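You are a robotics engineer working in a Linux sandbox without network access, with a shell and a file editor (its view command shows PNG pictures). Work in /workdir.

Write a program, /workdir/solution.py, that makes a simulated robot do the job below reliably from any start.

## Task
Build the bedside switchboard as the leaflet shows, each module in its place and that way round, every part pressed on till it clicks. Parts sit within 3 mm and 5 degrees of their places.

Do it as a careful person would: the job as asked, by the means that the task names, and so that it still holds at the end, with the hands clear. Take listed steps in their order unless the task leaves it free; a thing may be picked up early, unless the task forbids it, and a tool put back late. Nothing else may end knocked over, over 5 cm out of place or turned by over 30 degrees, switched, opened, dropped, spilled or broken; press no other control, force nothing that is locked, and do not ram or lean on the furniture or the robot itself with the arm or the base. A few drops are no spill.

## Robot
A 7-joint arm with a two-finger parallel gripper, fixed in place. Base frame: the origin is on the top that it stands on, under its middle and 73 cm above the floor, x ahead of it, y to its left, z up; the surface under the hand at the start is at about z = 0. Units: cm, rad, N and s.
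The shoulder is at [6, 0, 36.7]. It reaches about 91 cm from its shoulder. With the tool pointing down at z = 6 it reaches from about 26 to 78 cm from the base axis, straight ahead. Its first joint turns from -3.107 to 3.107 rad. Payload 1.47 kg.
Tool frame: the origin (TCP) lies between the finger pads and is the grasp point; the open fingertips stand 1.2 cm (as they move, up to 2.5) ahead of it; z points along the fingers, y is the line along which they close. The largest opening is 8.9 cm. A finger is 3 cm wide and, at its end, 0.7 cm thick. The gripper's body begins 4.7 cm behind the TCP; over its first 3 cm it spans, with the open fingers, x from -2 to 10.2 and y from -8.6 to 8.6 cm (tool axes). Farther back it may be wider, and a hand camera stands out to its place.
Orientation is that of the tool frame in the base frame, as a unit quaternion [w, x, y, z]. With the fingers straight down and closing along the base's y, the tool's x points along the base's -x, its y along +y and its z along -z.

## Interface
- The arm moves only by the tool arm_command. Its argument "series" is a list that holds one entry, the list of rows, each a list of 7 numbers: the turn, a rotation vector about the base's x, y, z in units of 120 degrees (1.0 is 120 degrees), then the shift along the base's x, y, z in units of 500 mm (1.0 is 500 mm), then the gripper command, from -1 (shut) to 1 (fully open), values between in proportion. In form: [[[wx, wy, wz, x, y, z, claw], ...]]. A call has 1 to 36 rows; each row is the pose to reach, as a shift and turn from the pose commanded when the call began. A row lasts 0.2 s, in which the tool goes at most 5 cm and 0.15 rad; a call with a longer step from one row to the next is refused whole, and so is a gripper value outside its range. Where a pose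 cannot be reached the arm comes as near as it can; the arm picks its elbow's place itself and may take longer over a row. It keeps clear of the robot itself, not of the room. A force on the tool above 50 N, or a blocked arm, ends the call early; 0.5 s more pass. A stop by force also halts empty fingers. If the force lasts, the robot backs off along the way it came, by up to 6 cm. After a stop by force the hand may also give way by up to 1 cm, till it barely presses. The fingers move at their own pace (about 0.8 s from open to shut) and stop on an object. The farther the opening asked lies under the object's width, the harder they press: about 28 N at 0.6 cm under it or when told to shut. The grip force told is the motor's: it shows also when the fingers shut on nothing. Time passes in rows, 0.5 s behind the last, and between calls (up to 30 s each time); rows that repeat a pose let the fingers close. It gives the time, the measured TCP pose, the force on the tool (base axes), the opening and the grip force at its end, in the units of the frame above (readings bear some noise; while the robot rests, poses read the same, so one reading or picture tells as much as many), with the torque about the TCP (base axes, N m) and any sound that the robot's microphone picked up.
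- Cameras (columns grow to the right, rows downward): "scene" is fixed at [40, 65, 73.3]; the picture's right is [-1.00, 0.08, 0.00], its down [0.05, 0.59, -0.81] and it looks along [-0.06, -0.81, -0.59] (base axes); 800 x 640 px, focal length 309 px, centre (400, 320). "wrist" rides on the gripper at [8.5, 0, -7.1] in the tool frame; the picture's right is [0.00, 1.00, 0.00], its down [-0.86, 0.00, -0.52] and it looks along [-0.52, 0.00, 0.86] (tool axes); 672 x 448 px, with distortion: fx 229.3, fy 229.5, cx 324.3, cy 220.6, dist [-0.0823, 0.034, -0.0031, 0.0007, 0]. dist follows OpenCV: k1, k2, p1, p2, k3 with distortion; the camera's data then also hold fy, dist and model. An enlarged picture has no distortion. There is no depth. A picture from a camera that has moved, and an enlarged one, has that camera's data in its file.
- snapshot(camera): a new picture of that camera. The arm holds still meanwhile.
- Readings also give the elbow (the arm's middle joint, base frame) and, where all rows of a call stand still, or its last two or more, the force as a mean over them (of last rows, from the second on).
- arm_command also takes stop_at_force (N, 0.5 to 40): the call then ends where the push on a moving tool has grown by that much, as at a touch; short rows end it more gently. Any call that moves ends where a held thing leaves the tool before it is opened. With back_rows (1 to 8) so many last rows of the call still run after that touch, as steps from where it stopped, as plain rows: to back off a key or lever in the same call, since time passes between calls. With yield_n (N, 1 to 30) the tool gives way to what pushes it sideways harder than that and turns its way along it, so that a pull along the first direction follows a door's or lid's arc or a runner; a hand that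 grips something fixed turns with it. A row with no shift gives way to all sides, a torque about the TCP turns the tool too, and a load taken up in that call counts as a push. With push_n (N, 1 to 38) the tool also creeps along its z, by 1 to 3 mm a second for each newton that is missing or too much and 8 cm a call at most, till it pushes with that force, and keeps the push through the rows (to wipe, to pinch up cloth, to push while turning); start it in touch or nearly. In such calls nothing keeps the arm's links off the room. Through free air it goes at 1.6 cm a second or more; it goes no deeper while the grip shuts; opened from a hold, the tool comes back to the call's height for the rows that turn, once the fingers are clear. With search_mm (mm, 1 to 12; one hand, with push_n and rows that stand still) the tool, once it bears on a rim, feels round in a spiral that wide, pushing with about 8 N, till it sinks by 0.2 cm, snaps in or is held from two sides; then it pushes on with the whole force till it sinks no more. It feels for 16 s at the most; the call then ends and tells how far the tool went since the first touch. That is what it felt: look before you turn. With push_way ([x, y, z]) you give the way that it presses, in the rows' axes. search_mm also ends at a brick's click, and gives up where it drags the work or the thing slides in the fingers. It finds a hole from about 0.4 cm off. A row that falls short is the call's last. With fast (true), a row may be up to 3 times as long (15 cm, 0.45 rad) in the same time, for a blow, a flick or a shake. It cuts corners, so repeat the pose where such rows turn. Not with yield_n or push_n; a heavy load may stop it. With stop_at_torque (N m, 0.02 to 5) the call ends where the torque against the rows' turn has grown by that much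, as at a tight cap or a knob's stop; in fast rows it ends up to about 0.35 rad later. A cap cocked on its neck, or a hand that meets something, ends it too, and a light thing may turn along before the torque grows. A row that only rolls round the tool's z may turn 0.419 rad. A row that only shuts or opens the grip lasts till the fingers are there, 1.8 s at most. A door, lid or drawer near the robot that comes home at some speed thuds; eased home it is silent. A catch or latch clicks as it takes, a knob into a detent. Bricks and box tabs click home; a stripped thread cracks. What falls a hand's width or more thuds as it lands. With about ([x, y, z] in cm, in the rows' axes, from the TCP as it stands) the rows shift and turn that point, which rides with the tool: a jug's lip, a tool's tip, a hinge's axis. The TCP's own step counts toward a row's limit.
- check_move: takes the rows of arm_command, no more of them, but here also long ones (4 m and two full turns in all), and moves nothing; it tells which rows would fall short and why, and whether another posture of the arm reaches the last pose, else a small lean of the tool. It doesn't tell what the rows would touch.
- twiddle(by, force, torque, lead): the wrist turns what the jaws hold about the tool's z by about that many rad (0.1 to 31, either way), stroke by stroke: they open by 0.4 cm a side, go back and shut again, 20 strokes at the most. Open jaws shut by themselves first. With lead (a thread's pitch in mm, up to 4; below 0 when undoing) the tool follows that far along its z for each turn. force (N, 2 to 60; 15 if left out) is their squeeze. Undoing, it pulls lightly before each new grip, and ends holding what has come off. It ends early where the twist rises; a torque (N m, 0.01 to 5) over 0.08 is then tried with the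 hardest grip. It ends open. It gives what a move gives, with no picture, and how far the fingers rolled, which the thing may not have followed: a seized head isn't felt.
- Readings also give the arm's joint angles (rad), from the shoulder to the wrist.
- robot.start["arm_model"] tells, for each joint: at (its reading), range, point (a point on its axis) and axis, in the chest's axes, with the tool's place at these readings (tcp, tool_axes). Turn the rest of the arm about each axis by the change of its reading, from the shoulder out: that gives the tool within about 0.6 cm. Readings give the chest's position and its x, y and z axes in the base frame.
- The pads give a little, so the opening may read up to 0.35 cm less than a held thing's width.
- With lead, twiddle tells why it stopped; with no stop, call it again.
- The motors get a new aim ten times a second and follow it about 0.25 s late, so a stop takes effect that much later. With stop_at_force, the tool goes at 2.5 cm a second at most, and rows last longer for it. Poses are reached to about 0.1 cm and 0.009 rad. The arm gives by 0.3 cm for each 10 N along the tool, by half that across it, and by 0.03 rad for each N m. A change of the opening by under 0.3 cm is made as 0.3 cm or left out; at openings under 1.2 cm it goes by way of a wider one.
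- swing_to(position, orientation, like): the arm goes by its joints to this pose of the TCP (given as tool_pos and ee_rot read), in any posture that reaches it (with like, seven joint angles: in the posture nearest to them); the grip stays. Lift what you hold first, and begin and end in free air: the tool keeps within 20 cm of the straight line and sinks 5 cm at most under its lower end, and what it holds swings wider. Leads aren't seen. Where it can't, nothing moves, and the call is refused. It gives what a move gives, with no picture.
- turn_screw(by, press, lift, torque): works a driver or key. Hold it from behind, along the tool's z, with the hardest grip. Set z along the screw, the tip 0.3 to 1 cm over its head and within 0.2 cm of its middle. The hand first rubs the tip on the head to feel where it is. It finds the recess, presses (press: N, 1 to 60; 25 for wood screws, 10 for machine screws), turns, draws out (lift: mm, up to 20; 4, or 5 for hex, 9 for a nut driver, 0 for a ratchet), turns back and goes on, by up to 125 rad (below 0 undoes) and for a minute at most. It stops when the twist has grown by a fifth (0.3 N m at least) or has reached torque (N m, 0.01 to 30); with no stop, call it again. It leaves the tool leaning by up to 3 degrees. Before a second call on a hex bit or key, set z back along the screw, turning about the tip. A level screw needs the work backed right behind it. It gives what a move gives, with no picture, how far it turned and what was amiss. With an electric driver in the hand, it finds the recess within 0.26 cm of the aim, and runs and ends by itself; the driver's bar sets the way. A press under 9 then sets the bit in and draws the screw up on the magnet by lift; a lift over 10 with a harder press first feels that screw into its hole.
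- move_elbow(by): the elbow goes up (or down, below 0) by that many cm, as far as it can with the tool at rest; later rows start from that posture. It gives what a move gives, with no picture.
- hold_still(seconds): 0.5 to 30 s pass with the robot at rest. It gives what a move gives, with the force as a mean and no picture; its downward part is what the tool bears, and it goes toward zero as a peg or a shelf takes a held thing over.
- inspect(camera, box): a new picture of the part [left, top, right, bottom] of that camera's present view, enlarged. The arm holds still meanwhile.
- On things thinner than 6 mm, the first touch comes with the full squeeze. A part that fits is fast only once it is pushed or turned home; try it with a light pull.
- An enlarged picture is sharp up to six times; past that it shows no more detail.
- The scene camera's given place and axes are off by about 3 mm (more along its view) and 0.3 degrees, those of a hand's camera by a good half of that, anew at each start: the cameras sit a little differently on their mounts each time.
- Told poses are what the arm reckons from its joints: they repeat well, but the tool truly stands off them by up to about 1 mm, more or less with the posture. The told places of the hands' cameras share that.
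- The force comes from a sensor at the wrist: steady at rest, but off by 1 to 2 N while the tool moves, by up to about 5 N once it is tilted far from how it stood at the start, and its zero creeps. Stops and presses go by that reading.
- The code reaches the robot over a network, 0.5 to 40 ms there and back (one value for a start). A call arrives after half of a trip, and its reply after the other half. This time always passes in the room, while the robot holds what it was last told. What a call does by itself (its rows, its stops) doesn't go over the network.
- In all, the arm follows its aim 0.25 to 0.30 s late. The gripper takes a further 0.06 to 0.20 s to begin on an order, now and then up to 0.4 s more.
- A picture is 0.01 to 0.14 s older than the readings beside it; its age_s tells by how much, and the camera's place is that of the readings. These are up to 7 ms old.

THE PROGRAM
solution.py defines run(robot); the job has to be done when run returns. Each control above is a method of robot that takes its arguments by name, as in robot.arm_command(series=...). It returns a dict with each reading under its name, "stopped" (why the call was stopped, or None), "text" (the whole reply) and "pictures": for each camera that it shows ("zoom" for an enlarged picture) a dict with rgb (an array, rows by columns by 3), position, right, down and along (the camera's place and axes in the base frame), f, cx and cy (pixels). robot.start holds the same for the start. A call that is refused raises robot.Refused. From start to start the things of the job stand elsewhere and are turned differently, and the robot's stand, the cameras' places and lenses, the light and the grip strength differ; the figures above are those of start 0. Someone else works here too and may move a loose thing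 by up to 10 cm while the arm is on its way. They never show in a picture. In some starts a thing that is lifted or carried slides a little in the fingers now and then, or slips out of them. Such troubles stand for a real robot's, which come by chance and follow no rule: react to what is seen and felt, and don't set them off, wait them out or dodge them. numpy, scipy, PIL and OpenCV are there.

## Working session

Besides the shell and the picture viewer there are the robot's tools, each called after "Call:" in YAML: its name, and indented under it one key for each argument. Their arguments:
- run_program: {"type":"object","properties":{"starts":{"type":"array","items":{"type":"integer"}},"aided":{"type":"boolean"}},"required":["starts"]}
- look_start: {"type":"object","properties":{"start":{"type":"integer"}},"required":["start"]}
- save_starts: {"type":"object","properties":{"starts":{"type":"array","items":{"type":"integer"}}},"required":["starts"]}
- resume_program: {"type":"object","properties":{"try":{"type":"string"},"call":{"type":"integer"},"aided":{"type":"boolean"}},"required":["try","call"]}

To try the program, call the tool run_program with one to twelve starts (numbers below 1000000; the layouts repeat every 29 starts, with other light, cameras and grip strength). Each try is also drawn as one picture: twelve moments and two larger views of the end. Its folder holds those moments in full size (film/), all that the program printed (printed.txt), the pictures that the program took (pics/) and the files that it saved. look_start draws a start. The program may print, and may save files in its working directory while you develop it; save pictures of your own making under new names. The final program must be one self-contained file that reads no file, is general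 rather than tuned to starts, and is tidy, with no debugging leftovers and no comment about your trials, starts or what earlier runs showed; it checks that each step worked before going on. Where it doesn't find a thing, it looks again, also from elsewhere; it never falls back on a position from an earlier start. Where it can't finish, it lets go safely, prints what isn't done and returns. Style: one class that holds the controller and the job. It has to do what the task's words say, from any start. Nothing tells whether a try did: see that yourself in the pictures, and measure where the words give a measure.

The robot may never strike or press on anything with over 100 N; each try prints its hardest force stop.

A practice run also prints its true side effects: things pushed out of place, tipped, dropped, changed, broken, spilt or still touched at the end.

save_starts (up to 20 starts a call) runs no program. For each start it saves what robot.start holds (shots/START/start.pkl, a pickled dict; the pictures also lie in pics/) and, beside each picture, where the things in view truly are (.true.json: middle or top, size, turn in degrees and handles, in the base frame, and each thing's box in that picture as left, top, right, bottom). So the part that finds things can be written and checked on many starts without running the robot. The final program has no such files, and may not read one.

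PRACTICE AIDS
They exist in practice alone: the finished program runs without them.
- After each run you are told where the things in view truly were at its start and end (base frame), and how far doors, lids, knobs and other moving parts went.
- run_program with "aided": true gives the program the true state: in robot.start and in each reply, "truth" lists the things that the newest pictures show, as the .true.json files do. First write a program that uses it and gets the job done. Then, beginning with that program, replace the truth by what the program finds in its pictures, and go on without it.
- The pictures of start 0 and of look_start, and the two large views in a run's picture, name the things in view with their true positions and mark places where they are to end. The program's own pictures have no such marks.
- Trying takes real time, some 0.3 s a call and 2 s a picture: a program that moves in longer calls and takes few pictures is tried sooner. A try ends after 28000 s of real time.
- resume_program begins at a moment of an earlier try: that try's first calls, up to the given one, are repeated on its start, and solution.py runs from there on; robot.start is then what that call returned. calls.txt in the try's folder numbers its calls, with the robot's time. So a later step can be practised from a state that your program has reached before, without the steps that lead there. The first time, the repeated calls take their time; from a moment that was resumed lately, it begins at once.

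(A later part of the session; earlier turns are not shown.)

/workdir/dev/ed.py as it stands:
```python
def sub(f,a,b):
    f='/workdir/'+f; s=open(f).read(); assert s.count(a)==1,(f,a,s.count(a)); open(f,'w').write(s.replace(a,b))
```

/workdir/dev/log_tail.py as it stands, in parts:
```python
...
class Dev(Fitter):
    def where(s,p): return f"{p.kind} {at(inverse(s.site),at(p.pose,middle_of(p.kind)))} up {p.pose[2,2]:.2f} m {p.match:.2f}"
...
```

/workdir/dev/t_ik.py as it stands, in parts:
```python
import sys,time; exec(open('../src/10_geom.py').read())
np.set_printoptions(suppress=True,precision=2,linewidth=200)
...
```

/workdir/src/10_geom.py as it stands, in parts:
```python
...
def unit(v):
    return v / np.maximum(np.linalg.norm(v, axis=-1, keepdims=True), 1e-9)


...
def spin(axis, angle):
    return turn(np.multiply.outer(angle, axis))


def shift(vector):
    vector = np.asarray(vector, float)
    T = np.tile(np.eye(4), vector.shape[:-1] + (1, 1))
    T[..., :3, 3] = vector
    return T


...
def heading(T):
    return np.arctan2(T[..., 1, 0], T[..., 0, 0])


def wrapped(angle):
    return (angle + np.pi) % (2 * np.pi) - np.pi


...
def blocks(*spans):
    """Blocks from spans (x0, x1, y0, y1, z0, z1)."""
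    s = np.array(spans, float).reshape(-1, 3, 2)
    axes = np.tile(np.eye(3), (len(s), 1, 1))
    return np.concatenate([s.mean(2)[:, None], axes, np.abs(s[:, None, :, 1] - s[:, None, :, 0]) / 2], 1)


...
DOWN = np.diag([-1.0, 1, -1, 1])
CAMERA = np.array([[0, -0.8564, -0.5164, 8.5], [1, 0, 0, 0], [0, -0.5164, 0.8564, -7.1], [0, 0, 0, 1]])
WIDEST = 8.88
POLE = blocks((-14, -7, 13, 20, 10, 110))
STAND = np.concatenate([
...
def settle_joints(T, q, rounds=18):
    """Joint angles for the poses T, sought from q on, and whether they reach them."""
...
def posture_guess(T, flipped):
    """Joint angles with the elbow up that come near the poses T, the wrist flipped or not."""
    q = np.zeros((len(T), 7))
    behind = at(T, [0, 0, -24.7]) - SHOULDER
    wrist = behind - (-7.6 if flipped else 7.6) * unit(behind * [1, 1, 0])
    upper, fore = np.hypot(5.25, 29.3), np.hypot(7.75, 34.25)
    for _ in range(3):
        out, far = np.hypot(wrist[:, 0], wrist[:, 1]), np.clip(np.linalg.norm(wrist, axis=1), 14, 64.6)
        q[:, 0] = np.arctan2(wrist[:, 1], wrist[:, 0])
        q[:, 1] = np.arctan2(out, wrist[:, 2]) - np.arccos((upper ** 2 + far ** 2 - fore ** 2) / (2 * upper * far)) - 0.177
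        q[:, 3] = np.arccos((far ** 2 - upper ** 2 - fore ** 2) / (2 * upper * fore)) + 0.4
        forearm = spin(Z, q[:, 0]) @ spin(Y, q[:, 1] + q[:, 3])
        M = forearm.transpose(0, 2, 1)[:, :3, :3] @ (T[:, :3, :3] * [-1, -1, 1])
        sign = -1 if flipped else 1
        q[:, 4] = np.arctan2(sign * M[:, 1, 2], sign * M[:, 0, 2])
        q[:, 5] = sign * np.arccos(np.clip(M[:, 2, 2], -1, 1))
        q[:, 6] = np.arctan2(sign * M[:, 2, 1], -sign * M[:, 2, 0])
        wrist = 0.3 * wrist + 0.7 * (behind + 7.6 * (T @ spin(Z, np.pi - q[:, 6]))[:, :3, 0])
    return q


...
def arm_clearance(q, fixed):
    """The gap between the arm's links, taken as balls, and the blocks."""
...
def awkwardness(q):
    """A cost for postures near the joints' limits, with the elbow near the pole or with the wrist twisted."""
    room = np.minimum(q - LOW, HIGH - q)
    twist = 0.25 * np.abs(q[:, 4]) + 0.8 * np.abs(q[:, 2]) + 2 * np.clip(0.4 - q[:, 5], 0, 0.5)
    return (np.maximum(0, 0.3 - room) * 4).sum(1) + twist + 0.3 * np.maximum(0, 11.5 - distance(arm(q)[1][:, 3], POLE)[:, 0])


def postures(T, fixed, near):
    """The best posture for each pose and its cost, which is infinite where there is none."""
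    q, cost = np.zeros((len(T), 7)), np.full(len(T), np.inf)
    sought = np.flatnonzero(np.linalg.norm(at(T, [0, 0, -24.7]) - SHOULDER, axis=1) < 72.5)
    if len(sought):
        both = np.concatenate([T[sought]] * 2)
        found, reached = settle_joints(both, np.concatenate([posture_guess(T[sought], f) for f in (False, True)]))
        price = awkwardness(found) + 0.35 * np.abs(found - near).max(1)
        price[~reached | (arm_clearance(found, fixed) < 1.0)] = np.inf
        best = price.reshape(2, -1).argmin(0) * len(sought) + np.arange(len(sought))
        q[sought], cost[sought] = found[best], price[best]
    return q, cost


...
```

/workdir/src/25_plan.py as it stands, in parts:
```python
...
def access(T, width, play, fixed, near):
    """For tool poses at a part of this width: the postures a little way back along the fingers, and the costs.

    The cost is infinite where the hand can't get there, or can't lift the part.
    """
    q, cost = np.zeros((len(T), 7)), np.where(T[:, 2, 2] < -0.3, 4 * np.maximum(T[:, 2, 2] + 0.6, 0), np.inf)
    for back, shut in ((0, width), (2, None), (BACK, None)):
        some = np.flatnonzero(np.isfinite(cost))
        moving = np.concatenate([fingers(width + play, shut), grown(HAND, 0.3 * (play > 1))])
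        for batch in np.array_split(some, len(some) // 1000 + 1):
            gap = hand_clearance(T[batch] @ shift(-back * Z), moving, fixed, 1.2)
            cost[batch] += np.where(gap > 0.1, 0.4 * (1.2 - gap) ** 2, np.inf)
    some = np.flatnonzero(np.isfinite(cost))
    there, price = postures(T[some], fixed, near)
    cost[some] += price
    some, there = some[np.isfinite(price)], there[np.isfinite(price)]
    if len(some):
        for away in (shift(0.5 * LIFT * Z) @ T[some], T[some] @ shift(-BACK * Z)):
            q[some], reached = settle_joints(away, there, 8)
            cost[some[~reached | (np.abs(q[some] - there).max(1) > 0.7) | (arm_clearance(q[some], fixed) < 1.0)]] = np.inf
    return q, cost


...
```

```bash
cd /workdir/dev; cat > t.py <<'EOF'
from lib import *
rng=np.random.default_rng(0); N=6000
r=rng.uniform(16,75,N); a=rng.uniform(-1.3,1.5,N); ab=rng.uniform(0,6.28,N); le=rng.choice([0,0,.3,.6,.9],N)
T=shift(np.column_stack([r*np.cos(a),r*np.sin(a),rng.uniform(3,16,N)]))@spin(Z,ab)@spin(Y,le)@DOWN@spin(Z,rng.uniform(0,6.28,N))
near=np.array([0,-.5,0,2.6,0,1,0.]); fixed=blocks((500,501,0,1,0,1))
q,c=postures(T,fixed,near); ok=np.isfinite(c); aw=awkwardness(q)
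print(ok.mean(),(aw[ok]>2.8).mean(),(aw[ok]>2).mean(),aw[ok].mean(), (ok&(aw<2.8)).mean())
EOF
python3 t.py; python3 - <<'EOF'
from ed import sub
sub('src/10_geom.py','wrist = behind - (-7.6 if flipped else 7.6) * unit(behind * [1, 1, 0])','wrist = behind - 7.6 * unit(behind * [1, 1, 0])')
EOF
python3 t.py
```

```text
0.8501666666666666 0.0613605175455793 0.08625759654969614 0.6354973676356309 0.798
0.8405 0.04858219313900456 0.06860995439222685 0.5952958177309614 0.7996666666666666
```

```bash
cd /workdir/dev; cat >> t.py <<'EOF'
best=np.full(N,np.inf); bq=np.zeros((N,7))
for k in range(12):
    g=posture_guess(T,k%2==1)
    if k>1:
        g[:,4]=rng.uniform(-1.5,1.5,N); g[:,5]=rng.uniform(-.8,1.2,N); g[:,6]=wrapped(g[:,0]-heading(T)+np.pi*(k%4>1)+rng.normal(0,.5,N))
    f,re=settle_joints(T,g,30); w=np.where(re&(arm_clearance(f,fixed)>1),awkwardness(f),np.inf); bq[w<best]=f[w<best]; best=np.minimum(best,w)
mine=np.where(ok,aw,np.inf)
print('oracle',(best<2.8).mean(),(best<2).mean(),'mine',(mine<2).mean())
bad=np.flatnonzero((best<2)&(mine>2.5))
for i in bad[:14]: print(round(r[i]),le[i],bq[i],best[i].round(1),posture_guess(T[[i]],False)[0],posture_guess(T[[i]],True)[0])
EOF
python3 t.py
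```

```text
0.8405 0.04858219313900456 0.06860995439222685 0.5952958177309614 0.7996666666666666
oracle 0.8166666666666667 0.7968333333333333 mine 0.7828333333333334
18 0.0 [ 1.4   0.29 -0.02  2.85 -2.11 -0.01  0.14] 1.5 [1.74 0.22 0.   3.07 3.14 0.15 1.53] [ 1.74  0.25  0.    3.14 -0.   -0.25 -1.61]
24 0.0 [-1.1   0.31 -0.    2.83 -2.05 -0.   -2.63] 1.3 [-0.74  0.25  0.    3.04  3.14  0.15 -1.19] [-0.74  0.25  0.    3.13 -0.   -0.24  1.96]
74 0.0 [-1.32  1.43 -0.05  0.44  0.05  1.27  2.74] 1.4 [-1.33  1.35  0.    0.59  0.    1.2   2.75] [-1.33  1.34  0.    0.59 -3.14 -1.21 -0.39]
20 0.0 [ 1.14  0.2  -0.03  2.94 -1.71 -0.01  0.75] 1.7 [1.51 0.15 0.   3.07 3.14 0.07 2.59] [ 1.51  0.16  0.    3.14 -0.   -0.15 -0.55]
25 0.0 [-1.36  0.12  0.02  3.02 -1.09  0.   -0.12] 1.8 [-1.01  0.12  0.    3.01  0.    0.   -0.89] [-1.01  0.08  0.    3.11 -0.   -0.05 -0.89]
24 0.0 [-0.7   0.31  0.06  2.83  1.94 -0.02 -0.34] 1.4 [-1.    0.25  0.    3.01  3.14  0.12 -1.89] [-1.    0.23  0.    3.11 -0.   -0.2   1.25]
24 0.0 [-1.34  0.15 -0.03  3.   -1.4  -0.   -0.07] 1.8 [-0.98  0.12  0.    3.05  3.14  0.03  2.06] [-0.98  0.09  0.    3.14 -0.   -0.09 -1.08]
21 0.0 [ 1.47  0.09 -0.01  3.05 -0.98 -0.   -2.36] 1.9 [ 1.77  0.11  0.    3.02  0.    0.01 -3.04] [ 1.77  0.06  0.    3.12 -0.   -0.04 -3.04]
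24 0.0 [ 1.36  0.27  0.05  2.87  1.84 -0.01 -0.22] 1.5 [ 1.03  0.22  0.    3.03  3.14  0.1  -1.89] [ 1.03  0.2   0.    3.12 -0.   -0.18  1.25]
24 0.0 [ 0.84  0.28  0.02  2.86  2.04 -0.01  0.87] 1.4 [ 0.49  0.22  0.    3.06  3.14  0.14 -0.6 ] [ 0.49  0.23  0.    3.14 -0.   -0.23  2.55]
23 0.0 [-1.43  0.3  -0.    2.84 -2.   -0.    1.16] 1.3 [-1.07  0.24  0.    3.04  3.14  0.14  2.66] [-1.07  0.23  0.    3.13 -0.   -0.22 -0.49]
24 0.0 [ 0.67  0.17  0.03  2.97  1.78 -0.   -1.61] 1.8 [0.28 0.12 0.   3.1  3.14 0.08 2.89] [ 0.28  0.18  0.    3.14 -0.   -0.18 -0.25]
25 0.0 [ 0.65  0.24 -0.04  2.91 -1.56 -0.01  0.21] 1.5 [0.98 0.2  0.   3.   3.14 0.06 2.16] [ 0.98  0.17  0.    3.1  -0.   -0.13 -0.98]
26 0.0 [ 0.45  0.33  0.02  2.81  2.08 -0.01 -1.  ] 1.4 [ 0.13  0.27  0.    3.03  3.14  0.15 -2.4 ] [ 0.13  0.26  0.    3.12 -0.   -0.24  0.74]
```

```bash
cd /workdir/dev; python3 - <<'EOF'
from ed import sub
sub('src/10_geom.py','''        price = awkwardness(found) + 0.35 * np.abs(found - near).max(1)
        price[~reached | (arm_clearance(found, fixed) < 1.0)] = np.inf
''','''        price = awkwardness(found)
        price[~reached | (price > 2.9) | (arm_clearance(found, fixed) < 1.0)] = np.inf
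        price += 0.35 * np.abs(found - near).max(1)
''')
EOF
(timeout 560 python3 t_mock.py 0 3 4 5 7 8 > /tmp/m1.txt &  timeout 560 python3 t_mock.py 9 10 12 13 16 19 > /tmp/m2.txt; wait); cat /tmp/m1.txt /tmp/m2.txt | grep -v "^('" | cut -c1-150
```

```text
the switchboard is built
0 calls 387 sim 550 cpu 18
   awk pick switch [2.32] [-0.36  0.68  0.    2.89  0.2  -1.16  0.12] [ 38.94 -17.63   8.65]
the switchboard is built
3 calls 373 sim 526 cpu 18
the switchboard is built
4 calls 364 sim 518 cpu 14
the switchboard is built
5 calls 377 sim 523 cpu 17
the switchboard is built
7 calls 396 sim 562 cpu 21
the switchboard is built
8 calls 356 sim 499 cpu 15
  raked
the switchboard is built
9 calls 367 sim 507 cpu 24
the switchboard is built
10 calls 406 sim 574 cpu 16
the switchboard is built
12 calls 416 sim 578 cpu 19
the switchboard is built
13 calls 387 sim 553 cpu 21
the switchboard is built
16 calls 405 sim 564 cpu 19
   awk pick knob [3.59] [ 1.1   0.31 -0.99  2.73 -2.4  -0.47 -0.31] [22.24  7.55  9.68]
the switchboard is built
19 calls 403 sim 567 cpu 16
```

```bash
cd /workdir/dev; python3 - <<'EOF'
from ed import sub
sub('src/25_plan.py','''            cost[some[~reached | (np.abs(q[some] - there).max(1) > 0.7) | (arm_clearance(q[some], fixed) < 1.0)]] = np.inf
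''','''            smooth = reached & (np.abs(q[some] - there).max(1) < 0.7) & (awkwardness(q[some]) < CRAMPED)
            cost[some[~smooth | (arm_clearance(q[some], fixed) < 1.0)]] = np.inf
''')
sub('src/10_geom.py','(price > 2.9)','(price > CRAMPED)')
sub('src/10_geom.py','WIDEST = 8.88\n','WIDEST, CRAMPED = 8.88, 2.9\n')
EOF
timeout 200 python3 t_mock.py 19 3 | grep -v "^('"; cd ..; dev/build.sh 5200 dev/log_tail.py dev/drop_tail.py
```

```text
the switchboard is built
19 calls 401 sim 563 cpu 21
   awk pick switch [2.32] [-0.36  0.68  0.    2.89  0.2  -1.16  0.12] [ 38.94 -17.63   8.65]
the switchboard is built
3 calls 373 sim 526 cpu 17
1910 solution.py
```

Call:
run_program:
  starts: [9,2,3,11]
  aided: true

```text
start 9: the program ran to its end; ended at 1701 s after 1054 calls; force stops 0; side effects: none; picture: runs/021_start9/film.png
truly, at the start (base frame, cm): grid frame middle [11.3, 31.4, 2.4], turned -28.0 degrees; indicator module middle [18.6, 43.4, 2.3], turned 140.0 degrees; white switch module middle [26.5, 43.8, 2.8], turned 160.0 degrees; white switch module middle [55.0, 13.2, 2.8], turned 174.0 degrees; white switch module middle [79.6, -15.3, 2.1], turned -45.0 degrees; white switch module middle [46.0, 19.8, 3.5], turned -45.0 degrees; dimmer module middle [35.8, 20.6, 2.8], turned 165.0 degrees; fan regulator module middle [37.5, 28.3, 3.9], turned -45.0 degrees; three-pin module middle [62.2, -1.6, 3.4], turned -59.0 degrees; red switch module middle [78.7, -2.7, 1.8], turned 63.0 degrees; charger module middle [33.2, 32.5, 3.4], turned -45.0 degrees; blank module middle [41.7, 24.0, 3.4], turned -45.0 degrees; cover plate middle [58.0, -14.8, 2.5], turned -45.0 degrees; small knob middle [16.3, 8.6, 0.9], turned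 145.0 degrees; small knob middle [33.5, -5.7, 2.5], turned 3.0 degrees; surface case middle [40.7, 6.0, 4.5], turned -45.0 degrees
truly, at the end (base frame, cm): grid frame middle [40.7, 6.0, 6.6], turned -45.0 degrees; indicator module middle [39.1, 12.5, 6.9], turned -45.0 degrees; white switch module middle [42.4, 9.3, 6.9], turned 135.0 degrees; white switch module middle [39.1, 2.7, 6.9], turned 135.0 degrees; white switch module middle [44.0, 7.7, 6.9], turned 135.0 degrees; white switch module middle [40.8, 10.9, 6.9], turned -44.0 degrees; dimmer module middle [45.7, 6.1, 7.3], turned 136.0 degrees; fan regulator module middle [47.3, 4.4, 7.3], turned -45.0 degrees; three-pin module middle [35.0, 6.7, 6.8], turned -45.0 degrees; red switch module middle [37.5, 4.3, 6.9], turned 135.0 degrees; charger module middle [40.7, 1.1, 6.8], turned -45.0 degrees; blank module middle [42.4, -0.5, 6.8], turned 135.0 degrees; cover plate middle [40.7, 6.0, 7.5], turned -45.0 degrees; small knob middle [47.3, 4.4, 9.2], turned -158.0 degrees; small knob middle [45.7, 6.1, 9.2], turned 62.0 degrees; surface case middle [40.7, 6.0, 4.5], turned -45.0 degrees
the indicator slipped out of the fingers
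the indicator slipped out of the fingers
the indicator is no longer where it was
the switch slipped out of the fingers
the dimmer slipped out of the fingers
the dimmer slipped out of the fingers
the red slipped out of the fingers
the red slipped out of the fingers
the blank slipped out of the fingers
the cover slipped out of the fingers
the cover is no longer where it was
the knob can't be reached
the knob can't be reached
the knob slipped out of the fingers
the switchboard is built
sim 1701 calls 1053

start 2: the program ran to its end; ended at 1814 s after 1024 calls; force stops 0; side effects: none; picture: runs/021_start2/film.png
truly, at the start (base frame, cm): grid frame middle [30.3, 51.6, 2.4], turned -8.0 degrees; indicator module middle [46.6, 59.5, 1.8], turned 120.0 degrees; white switch module middle [49.9, 45.1, 2.8], turned -84.0 degrees; white switch module middle [45.6, 8.6, 2.8], turned 6.0 degrees; white switch module middle [45.2, -12.0, 2.8], turned -156.0 degrees; white switch module middle [45.1, 24.0, 2.8], turned 86.0 degrees; dimmer module middle [33.2, 33.4, 2.8], turned -122.0 degrees; fan regulator module middle [47.7, 32.9, 2.8], turned 141.0 degrees; three-pin module middle [46.6, -3.8, 3.4], turned -76.0 degrees; red switch module middle [51.8, -23.3, 2.5], turned 4.0 degrees; charger module middle [46.5, 39.5, 3.4], turned -90.0 degrees; blank module middle [46.5, 27.5, 3.4], turned -90.0 degrees; cover plate middle [30.5, -11.5, 2.5], turned -90.0 degrees; small knob middle [22.3, 24.2, 2.5], turned -73.0 degrees; small knob middle [17.6, 5.1, 0.8], turned 72.0 degrees; surface case middle [33.0, 15.5, 4.5], turned -90.0 degrees
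truly, at the end (base frame, cm): indicator module middle [36.4, 21.2, 6.9], turned -90.0 degrees; white switch module middle [36.5, 18.9, 6.9], turned -90.0 degrees; white switch module middle [29.5, 14.3, 6.9], turned -90.0 degrees; white switch module middle [36.5, 16.6, 6.9], turned -90.0 degrees; white switch module middle [36.5, 14.3, 6.9], turned 90.0 degrees; dimmer module middle [36.5, 12.0, 7.3], turned -90.0 degrees; fan regulator module middle [36.5, 9.7, 7.3], turned 90.0 degrees; three-pin module middle [29.5, 20.1, 6.8], turned -90.0 degrees; red switch module middle [29.5, 16.6, 6.9], turned 90.0 degrees; charger module middle [29.5, 12.0, 6.8], turned -90.0 degrees; blank module middle [29.5, 9.7, 6.8], turned 91.0 degrees; cover plate middle [33.0, 15.5, 7.5], turned -90.0 degrees; small knob middle [36.5, 12.0, 9.2], turned -161.0 degrees; small knob middle [17.0, 8.7, 0.8], turned 73.0 degrees; surface case middle [33.0, 15.5, 4.5], turned -90.0 degrees; electrics board middle [35.0, 15.5, 1.5], turned -90.0 degrees
the indicator slipped out of the fingers
the indicator slipped out of the fingers
the switch slipped out of the fingers
the switch slipped out of the fingers
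the switch slipped out of the fingers
the dimmer slipped out of the fingers
the fan slipped out of the fingers
the socket slipped out of the fingers
the red slipped out of the fingers
the red slipped out of the fingers
the charger slipped out of the fingers
the blank slipped out of the fingers
the cover slipped out of the fingers
the cover slipped out of the fingers
the knob can't be reached
the knob can't be reached
the knob can't be reached
the knob can't be reached
the knob can't be reached
the knob can't be reached
the knob can't be reached
the knob can't be reached
the knob can't be reached
the knob can't be reached
not done: knob
sim 1814 calls 1023

start 3: the program ran to its end; ended at 1357 s after 834 calls; force stops 0; side effects: none; picture: runs/021_start3/film.png
truly, at the start (base frame, cm): grid frame middle [22.9, 33.7, 2.4], turned -170.0 degrees; indicator module middle [45.7, 47.8, 2.1], turned 86.0 degrees; white switch module middle [37.3, 49.2, 1.8], turned 66.0 degrees; white switch module middle [43.0, -10.5, 2.8], turned -62.0 degrees; white switch module middle [42.9, -20.6, 2.8], turned -37.0 degrees; white switch module middle [45.2, 12.8, 2.8], turned -56.0 degrees; dimmer module middle [46.5, 5.5, 3.9], turned -90.0 degrees; fan regulator module middle [33.3, 18.9, 2.8], turned 77.0 degrees; three-pin module middle [48.4, 0.5, 3.4], turned 90.0 degrees; red switch module middle [43.2, -31.2, 2.8], turned -64.0 degrees; charger module middle [49.0, 35.1, 2.8], turned 93.0 degrees; blank module middle [40.6, 26.1, 2.8], turned 43.0 degrees; cover plate middle [30.5, -21.5, 2.5], turned -90.0 degrees; small knob middle [17.1, -1.7, 0.9], turned -88.0 degrees; small knob middle [19.9, 12.7, 2.5], turned 78.0 degrees; green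 cloth middle [59.4, 46.4, 1.9], its own corners [[61.7, 46.2, 0.1], [62.9, 38.2, 3.1], [53.4, 43.7, 0.2], [63.1, 56.3, 0.1]], 22% lying open
truly, at the end (base frame, cm): grid frame middle [32.9, 5.5, 6.6], turned -90.0 degrees; indicator module middle [36.5, 11.3, 6.9], turned -90.0 degrees; white switch module middle [29.5, 4.4, 6.9], turned -90.0 degrees; white switch module middle [36.5, 6.7, 6.9], turned -90.0 degrees; white switch module middle [36.4, 4.3, 7.0], turned 90.0 degrees; white switch module middle [36.5, 9.0, 6.9], turned -90.0 degrees; dimmer module middle [36.5, 2.0, 7.3], turned -90.0 degrees; fan regulator module middle [36.5, -0.3, 7.3], turned -90.0 degrees; three-pin module middle [29.4, 10.1, 6.8], turned -90.0 degrees; red switch module middle [29.5, 6.7, 6.9], turned 90.0 degrees; charger module middle [29.4, 2.1, 6.8], turned 90.0 degrees; blank module middle [29.5, -0.2, 6.8], turned 90.0 degrees; cover plate middle [32.9, 5.5, 7.5], turned -90.0 degrees; small knob middle [36.5, -0.3, 9.2], turned 150.0 degrees; small knob middle [36.5, 2.0, 9.2], turned 14.0 degrees; surface case middle [32.9, 5.5, 4.5], turned -90.0 degrees
the indicator slipped out of the fingers
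the switch slipped out of the fingers
the switch slipped out of the fingers
the switch slipped out of the fingers
the fan slipped out of the fingers
the switch slipped out of the fingers
the charger slipped out of the fingers
the charger slipped out of the fingers
the cover slipped out of the fingers
the knob slipped out of the fingers
the knob is no longer where it was
the knob slipped out of the fingers
the switchboard is built
sim 1356 calls 832

start 11: the program ran to its end; ended at 1677 s after 1006 calls; force stops 0; side effects: none; picture: runs/021_start11/film.png
truly, at the start (base frame, cm): grid frame middle [24.3, 39.2, 2.4], turned -155.0 degrees; indicator module middle [49.1, 57.4, 2.3], turned 86.0 degrees; white switch module middle [42.5, 59.4, 1.1], turned 168.0 degrees; white switch module middle [47.9, 3.0, 2.8], turned -152.0 degrees; white switch module middle [47.8, -21.4, 2.8], turned 172.0 degrees; white switch module middle [47.6, 10.9, 2.8], turned 122.0 degrees; dimmer module middle [45.0, 22.9, 2.8], turned -61.0 degrees; fan regulator module middle [40.3, 30.2, 2.8], turned -155.0 degrees; three-pin module middle [42.6, -4.5, 3.4], turned -166.0 degrees; red switch module middle [45.0, -29.3, 1.1], turned 173.0 degrees; charger module middle [48.8, 41.2, 2.8], turned 127.0 degrees; blank module middle [46.5, 27.5, 3.4], turned -90.0 degrees; cover plate middle [30.5, -11.5, 2.5], turned -90.0 degrees; small knob middle [20.3, 22.2, 2.5], turned -99.0 degrees; small knob middle [17.7, 10.8, 0.8], turned 143.0 degrees; switchboard leaflet middle [62.9, 13.5, 13.3], turned -90.0 degrees
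truly, at the end (base frame, cm): grid frame middle [33.0, 15.6, 6.6], turned -90.0 degrees; indicator module middle [36.5, 21.3, 6.9], turned 90.0 degrees; white switch module middle [36.6, 14.4, 6.9], turned -89.0 degrees; white switch module middle [29.6, 14.4, 6.9], turned 90.0 degrees; white switch module middle [36.5, 19.0, 6.9], turned -90.0 degrees; white switch module middle [36.5, 16.7, 6.9], turned 90.0 degrees; dimmer module middle [36.5, 12.1, 7.3], turned 91.0 degrees; fan regulator module middle [36.6, 9.8, 7.3], turned 90.0 degrees; three-pin module middle [29.5, 20.1, 6.8], turned -89.0 degrees; red switch module middle [29.6, 16.7, 6.9], turned -90.0 degrees; charger module middle [29.6, 12.1, 6.8], turned 90.0 degrees; blank module middle [29.6, 9.8, 6.8], turned -90.0 degrees; cover plate middle [33.0, 15.6, 7.5], turned -89.0 degrees; small knob middle [36.5, 12.1, 9.2], turned -165.0 degrees; small knob middle [36.6, 9.8, 9.2], turned 165.0 degrees; surface case middle [33.0, 15.6, 4.5], turned -90.0 degrees
the indicator slipped out of the fingers
the switch slipped out of the fingers
the switch slipped out of the fingers
the switch slipped out of the fingers
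the dimmer slipped out of the fingers
the dimmer is not to be found
the fan slipped out of the fingers
the red slipped out of the fingers
the charger slipped out of the fingers
the blank slipped out of the fingers
the cover slipped out of the fingers
the switchboard is built
sim 1677 calls 1005
```

```bash
cd /workdir; wc -l src/*.py; grep -E "^==|^!!|DROP|FOUND|REFUSED|rake|pop" runs/021_start2/log.txt | head -120
```

```text
  343 src/10_geom.py
  102 src/15_parts.py
  507 src/20_vision.py
  215 src/25_plan.py
  640 src/30_robot.py
 1807 total
== step 0 grid call 41 cpu 21
== step 1 indicator call 64 cpu 24
!!  the indicator slipped out of the fingers
== step 1 indicator call 91 cpu 27
   FOUND switch [-30.01  -7.57   2.77] up 0.04 m 0.81 err [ 0.03  0.05 -0.02] tilt 87/87 yaw 0/0.0
!!  the indicator slipped out of the fingers
== step 1 indicator call 133 cpu 29
   FOUND indicator [-38.92 -29.27   1.07] up 0.04 m 0.82 err [-0.07  0.03 -0.02] tilt 87/87 yaw -67/-67.0
== step 2 switch call 171 cpu 31
== step 3 switch call 201 cpu 32
== step 4 switch call 248 cpu 34
252 403.9 grip<rake<rearrange  [ 0.04  0.   20.98] w 0.0 F [-0.1  0.2  0.1]   
253 405.6 <genexpr><travel<rake  [-12.29   9.61  10.38] w 0.0 F [-0.4  0.1  0.8]   
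254 408.1 approach<rake<rearrange {'stop_at_force': 6} [-11.02   9.17   5.65] w 0.0 F [-0.2  0.   0.5]   
255 410.7 rake<rearrange<<genexpr> {'stop_at_force': 8} [-8.6  11.6   5.57] w 0.0 F [-0.2 -0.1  0.5]   
256 412.0 withdraw<rake<rearrange  [-9.72 12.09 10.48] w 0.0 F [-0.8 -0.3  0.1]   
   FOUND switch [-7.86 14.2   2.77] up 0.04 m 0.81 err [-0.04  0.07 -0.02] tilt 87/87 yaw -98/82.0
!!  the switch slipped out of the fingers
== step 4 switch call 275 cpu 44
   FOUND switch [-29.12  -9.77   2.77] up 0.04 m 0.86 err [-0.07  0.03 -0.02] tilt 87/87 yaw -11/-11.0
DROP switch [-0.19  3.55 12.52]
!!  the switch slipped out of the fingers
== step 4 switch call 309 cpu 46
   FOUND switch [2.86 3.46 8.34] up 0.04 m 0.73 err [-0.01  0.05 -0.06] tilt 88/87 yaw -56/114.0
!!  the switch slipped out of the fingers
== step 4 switch call 344 cpu 63
   FOUND switch [1.2  3.28 8.31] up 0.99 m 0.76 err [ 0.04  0.05 -0.04] tilt 7/8 yaw -90/90.0
== step 5 dimmer call 371 cpu 81
DROP dimmer [ 0.63  4.22 12.84]
!!  the dimmer slipped out of the fingers
== step 5 dimmer call 395 cpu 82
   FOUND dimmer [5.32 3.71 8.88] up -1.00 m 0.60 err [ 0.2  -0.08 -0.12] tilt 178/180 yaw -117/-116.0
   swing_to <genexpr><travel<put REFUSED it found no way there; nothing moved [ 0.04 -0.33  0.05  2.96  1.41  0.55  0.85] [ 0.53  0.79 -0.01  1.8   0.81  1.25 -2.65]
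== step 6 fan call 449 cpu 99
!!  the fan slipped out of the fingers
== step 6 fan call 484 cpu 101
   FOUND fan [5.63 3.26 8.53] up 0.98 m 0.85 err [-0.01 -0.01  0.02] tilt 11/11 yaw -90/90.0
== step 7 socket call 523 cpu 119
DROP socket [-2.39  0.28 15.46]
!!  the socket slipped out of the fingers
== step 7 socket call 535 cpu 119
   FOUND socket [-1.4  -6.64  8.93] up -1.00 m 0.71 err [ 0.04  0.04 -0.07] tilt 178/180 yaw 99/-81.0
== step 8 red call 588 cpu 143
DROP red [-3.07 -2.62 12.9 ]
!!  the red slipped out of the fingers
== step 8 red call 616 cpu 145
   FOUND red [-0.06 -2.8   8.33] up 0.03 m 0.79 err [-0.02  0.05 -0.06] tilt 89/87 yaw -57/111.0
!!  the red slipped out of the fingers
== step 8 red call 647 cpu 164
   FOUND red [-19.33   9.55   2.77] up 0.04 m 0.85 err [-0.    0.03 -0.02] tilt 87/87 yaw -94/86.0
== step 9 switch call 698 cpu 168
== step 10 charger call 728 cpu 169
DROP charger [-0.77  0.93 13.36]
!!  the charger slipped out of the fingers
== step 10 charger call 739 cpu 169
   FOUND charger [-1.03  0.23  9.66] up 0.79 m 0.82 err [ 0.    0.08 -0.04] tilt 38/38 yaw -90/-90.0
== step 11 blank call 776 cpu 187
DROP blank [ 2.31  1.38 14.27]
!!  the blank slipped out of the fingers
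== step 11 blank call 788 cpu 187
   FOUND blank [-0.62 -2.8   9.77] up 0.06 m 0.83 err [-0.02  0.06 -0.03] tilt 87/87 yaw 67/67.0
== step 12 cover call 837 cpu 207
DROP cover [11.24  2.37 15.64]
!!  the cover slipped out of the fingers
== step 12 cover call 851 cpu 207
   FOUND cover [11.28  3.21  6.98] up 0.90 m 0.84 err [-0.    0.07 -0.12] tilt 26/26 yaw -83/-83.0
!!  the cover slipped out of the fingers
== step 12 cover call 865 cpu 228
   FOUND cover [11.38  3.4   6.92] up 0.90 m 0.88 err [-0.01 -0.03 -0.08] tilt 26/26 yaw -82/-82.0
== step 13 knob call 891 cpu 249
== step 14 knob call 911 cpu 249
915 1579.3 grip<rake<rearrange  [-0.02 -0.01 20.98] w 0.0 F [-0.3 -0.6  0. ]   
916 1580.6 <genexpr><travel<rake  [12.44 -1.95 19.05] w 0.0 F [-0.4 -0.8  0.7]   
917 1582.0 <genexpr><travel<rake  [ 16.66 -13.24   7.34] w 0.0 F [-0.1 -0.8  0.7]   
918 1584.5 approach<rake<rearrange {'stop_at_force': 6} [ 14.56 -15.23   3.26] w 0.0 F [-0.1 -1.   0.6]   
919 1588.1 rake<rearrange<<genexpr> {'stop_at_force': 8} [  9.43 -15.24   3.34] w 0.0 F [ 0.4 -0.7  0.9]   
920 1589.4 withdraw<rake<rearrange  [ 11.57 -13.1    7.41] w 0.0 F [ 0.4 -1.1  0.3]   
   FOUND knob [  6.82 -16.08   0.75] up 1.00 m 0.82 err [-0.1   0.01 -0.05] tilt 0/0 yaw -145/73.0
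!!  the knob can't be reached
== step 14 knob call 932 cpu 263
   FOUND knob [  6.83 -16.08   0.75] up 1.00 m 0.83 err [-0.1   0.01 -0.05] tilt 0/0 yaw -136/73.0
!!  the knob can't be reached
== step 14 knob call 942 cpu 271
   FOUND knob [  6.79 -16.04   0.75] up 1.00 m 0.82 err [-0.06  0.05 -0.05] tilt 0/0 yaw 152/73.0
!!  the knob can't be reached
== step 14 knob call 952 cpu 280
   FOUND knob [  6.8  -16.09   0.75] up 1.00 m 0.80 err [-0.1   0.03 -0.05] tilt 0/0 yaw -155/73.0
!!  the knob can't be reached
== step 14 knob call 962 cpu 288
   FOUND knob [  6.81 -16.06   0.75] up 1.00 m 0.83 err [-0.07  0.02 -0.05] tilt 0/0 yaw -167/73.0
!!  the knob can't be reached
== step 14 knob call 972 cpu 301
   FOUND knob [  6.79 -16.06   0.75] up 1.00 m 0.77 err [-0.07  0.04 -0.05] tilt 0/0 yaw 154/73.0
!!  the knob can't be reached
== step 14 knob call 982 cpu 310
   FOUND knob [  6.81 -16.04   0.75] up 1.00 m 0.81 err [-0.06  0.02 -0.05] tilt 0/0 yaw 171/73.0
!!  the knob can't be reached
== step 14 knob call 992 cpu 322
   FOUND knob [  6.81 -16.06   0.75] up 1.00 m 0.84 err [-0.08  0.02 -0.05] tilt 0/0 yaw -137/73.0
!!  the knob can't be reached
== step 14 knob call 1002 cpu 331
   FOUND knob [  6.8  -16.04   0.75] up 1.00 m 0.81 err [-0.06  0.03 -0.05] tilt 0/0 yaw 158/73.0
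!!  the knob can't be reached
== step 14 knob call 1012 cpu 341
   FOUND knob [  6.78 -16.04   0.75] up 1.00 m 0.82 err [-0.05  0.05 -0.05] tilt 0/0 yaw 155/73.0
!!  the knob can't be reached
```

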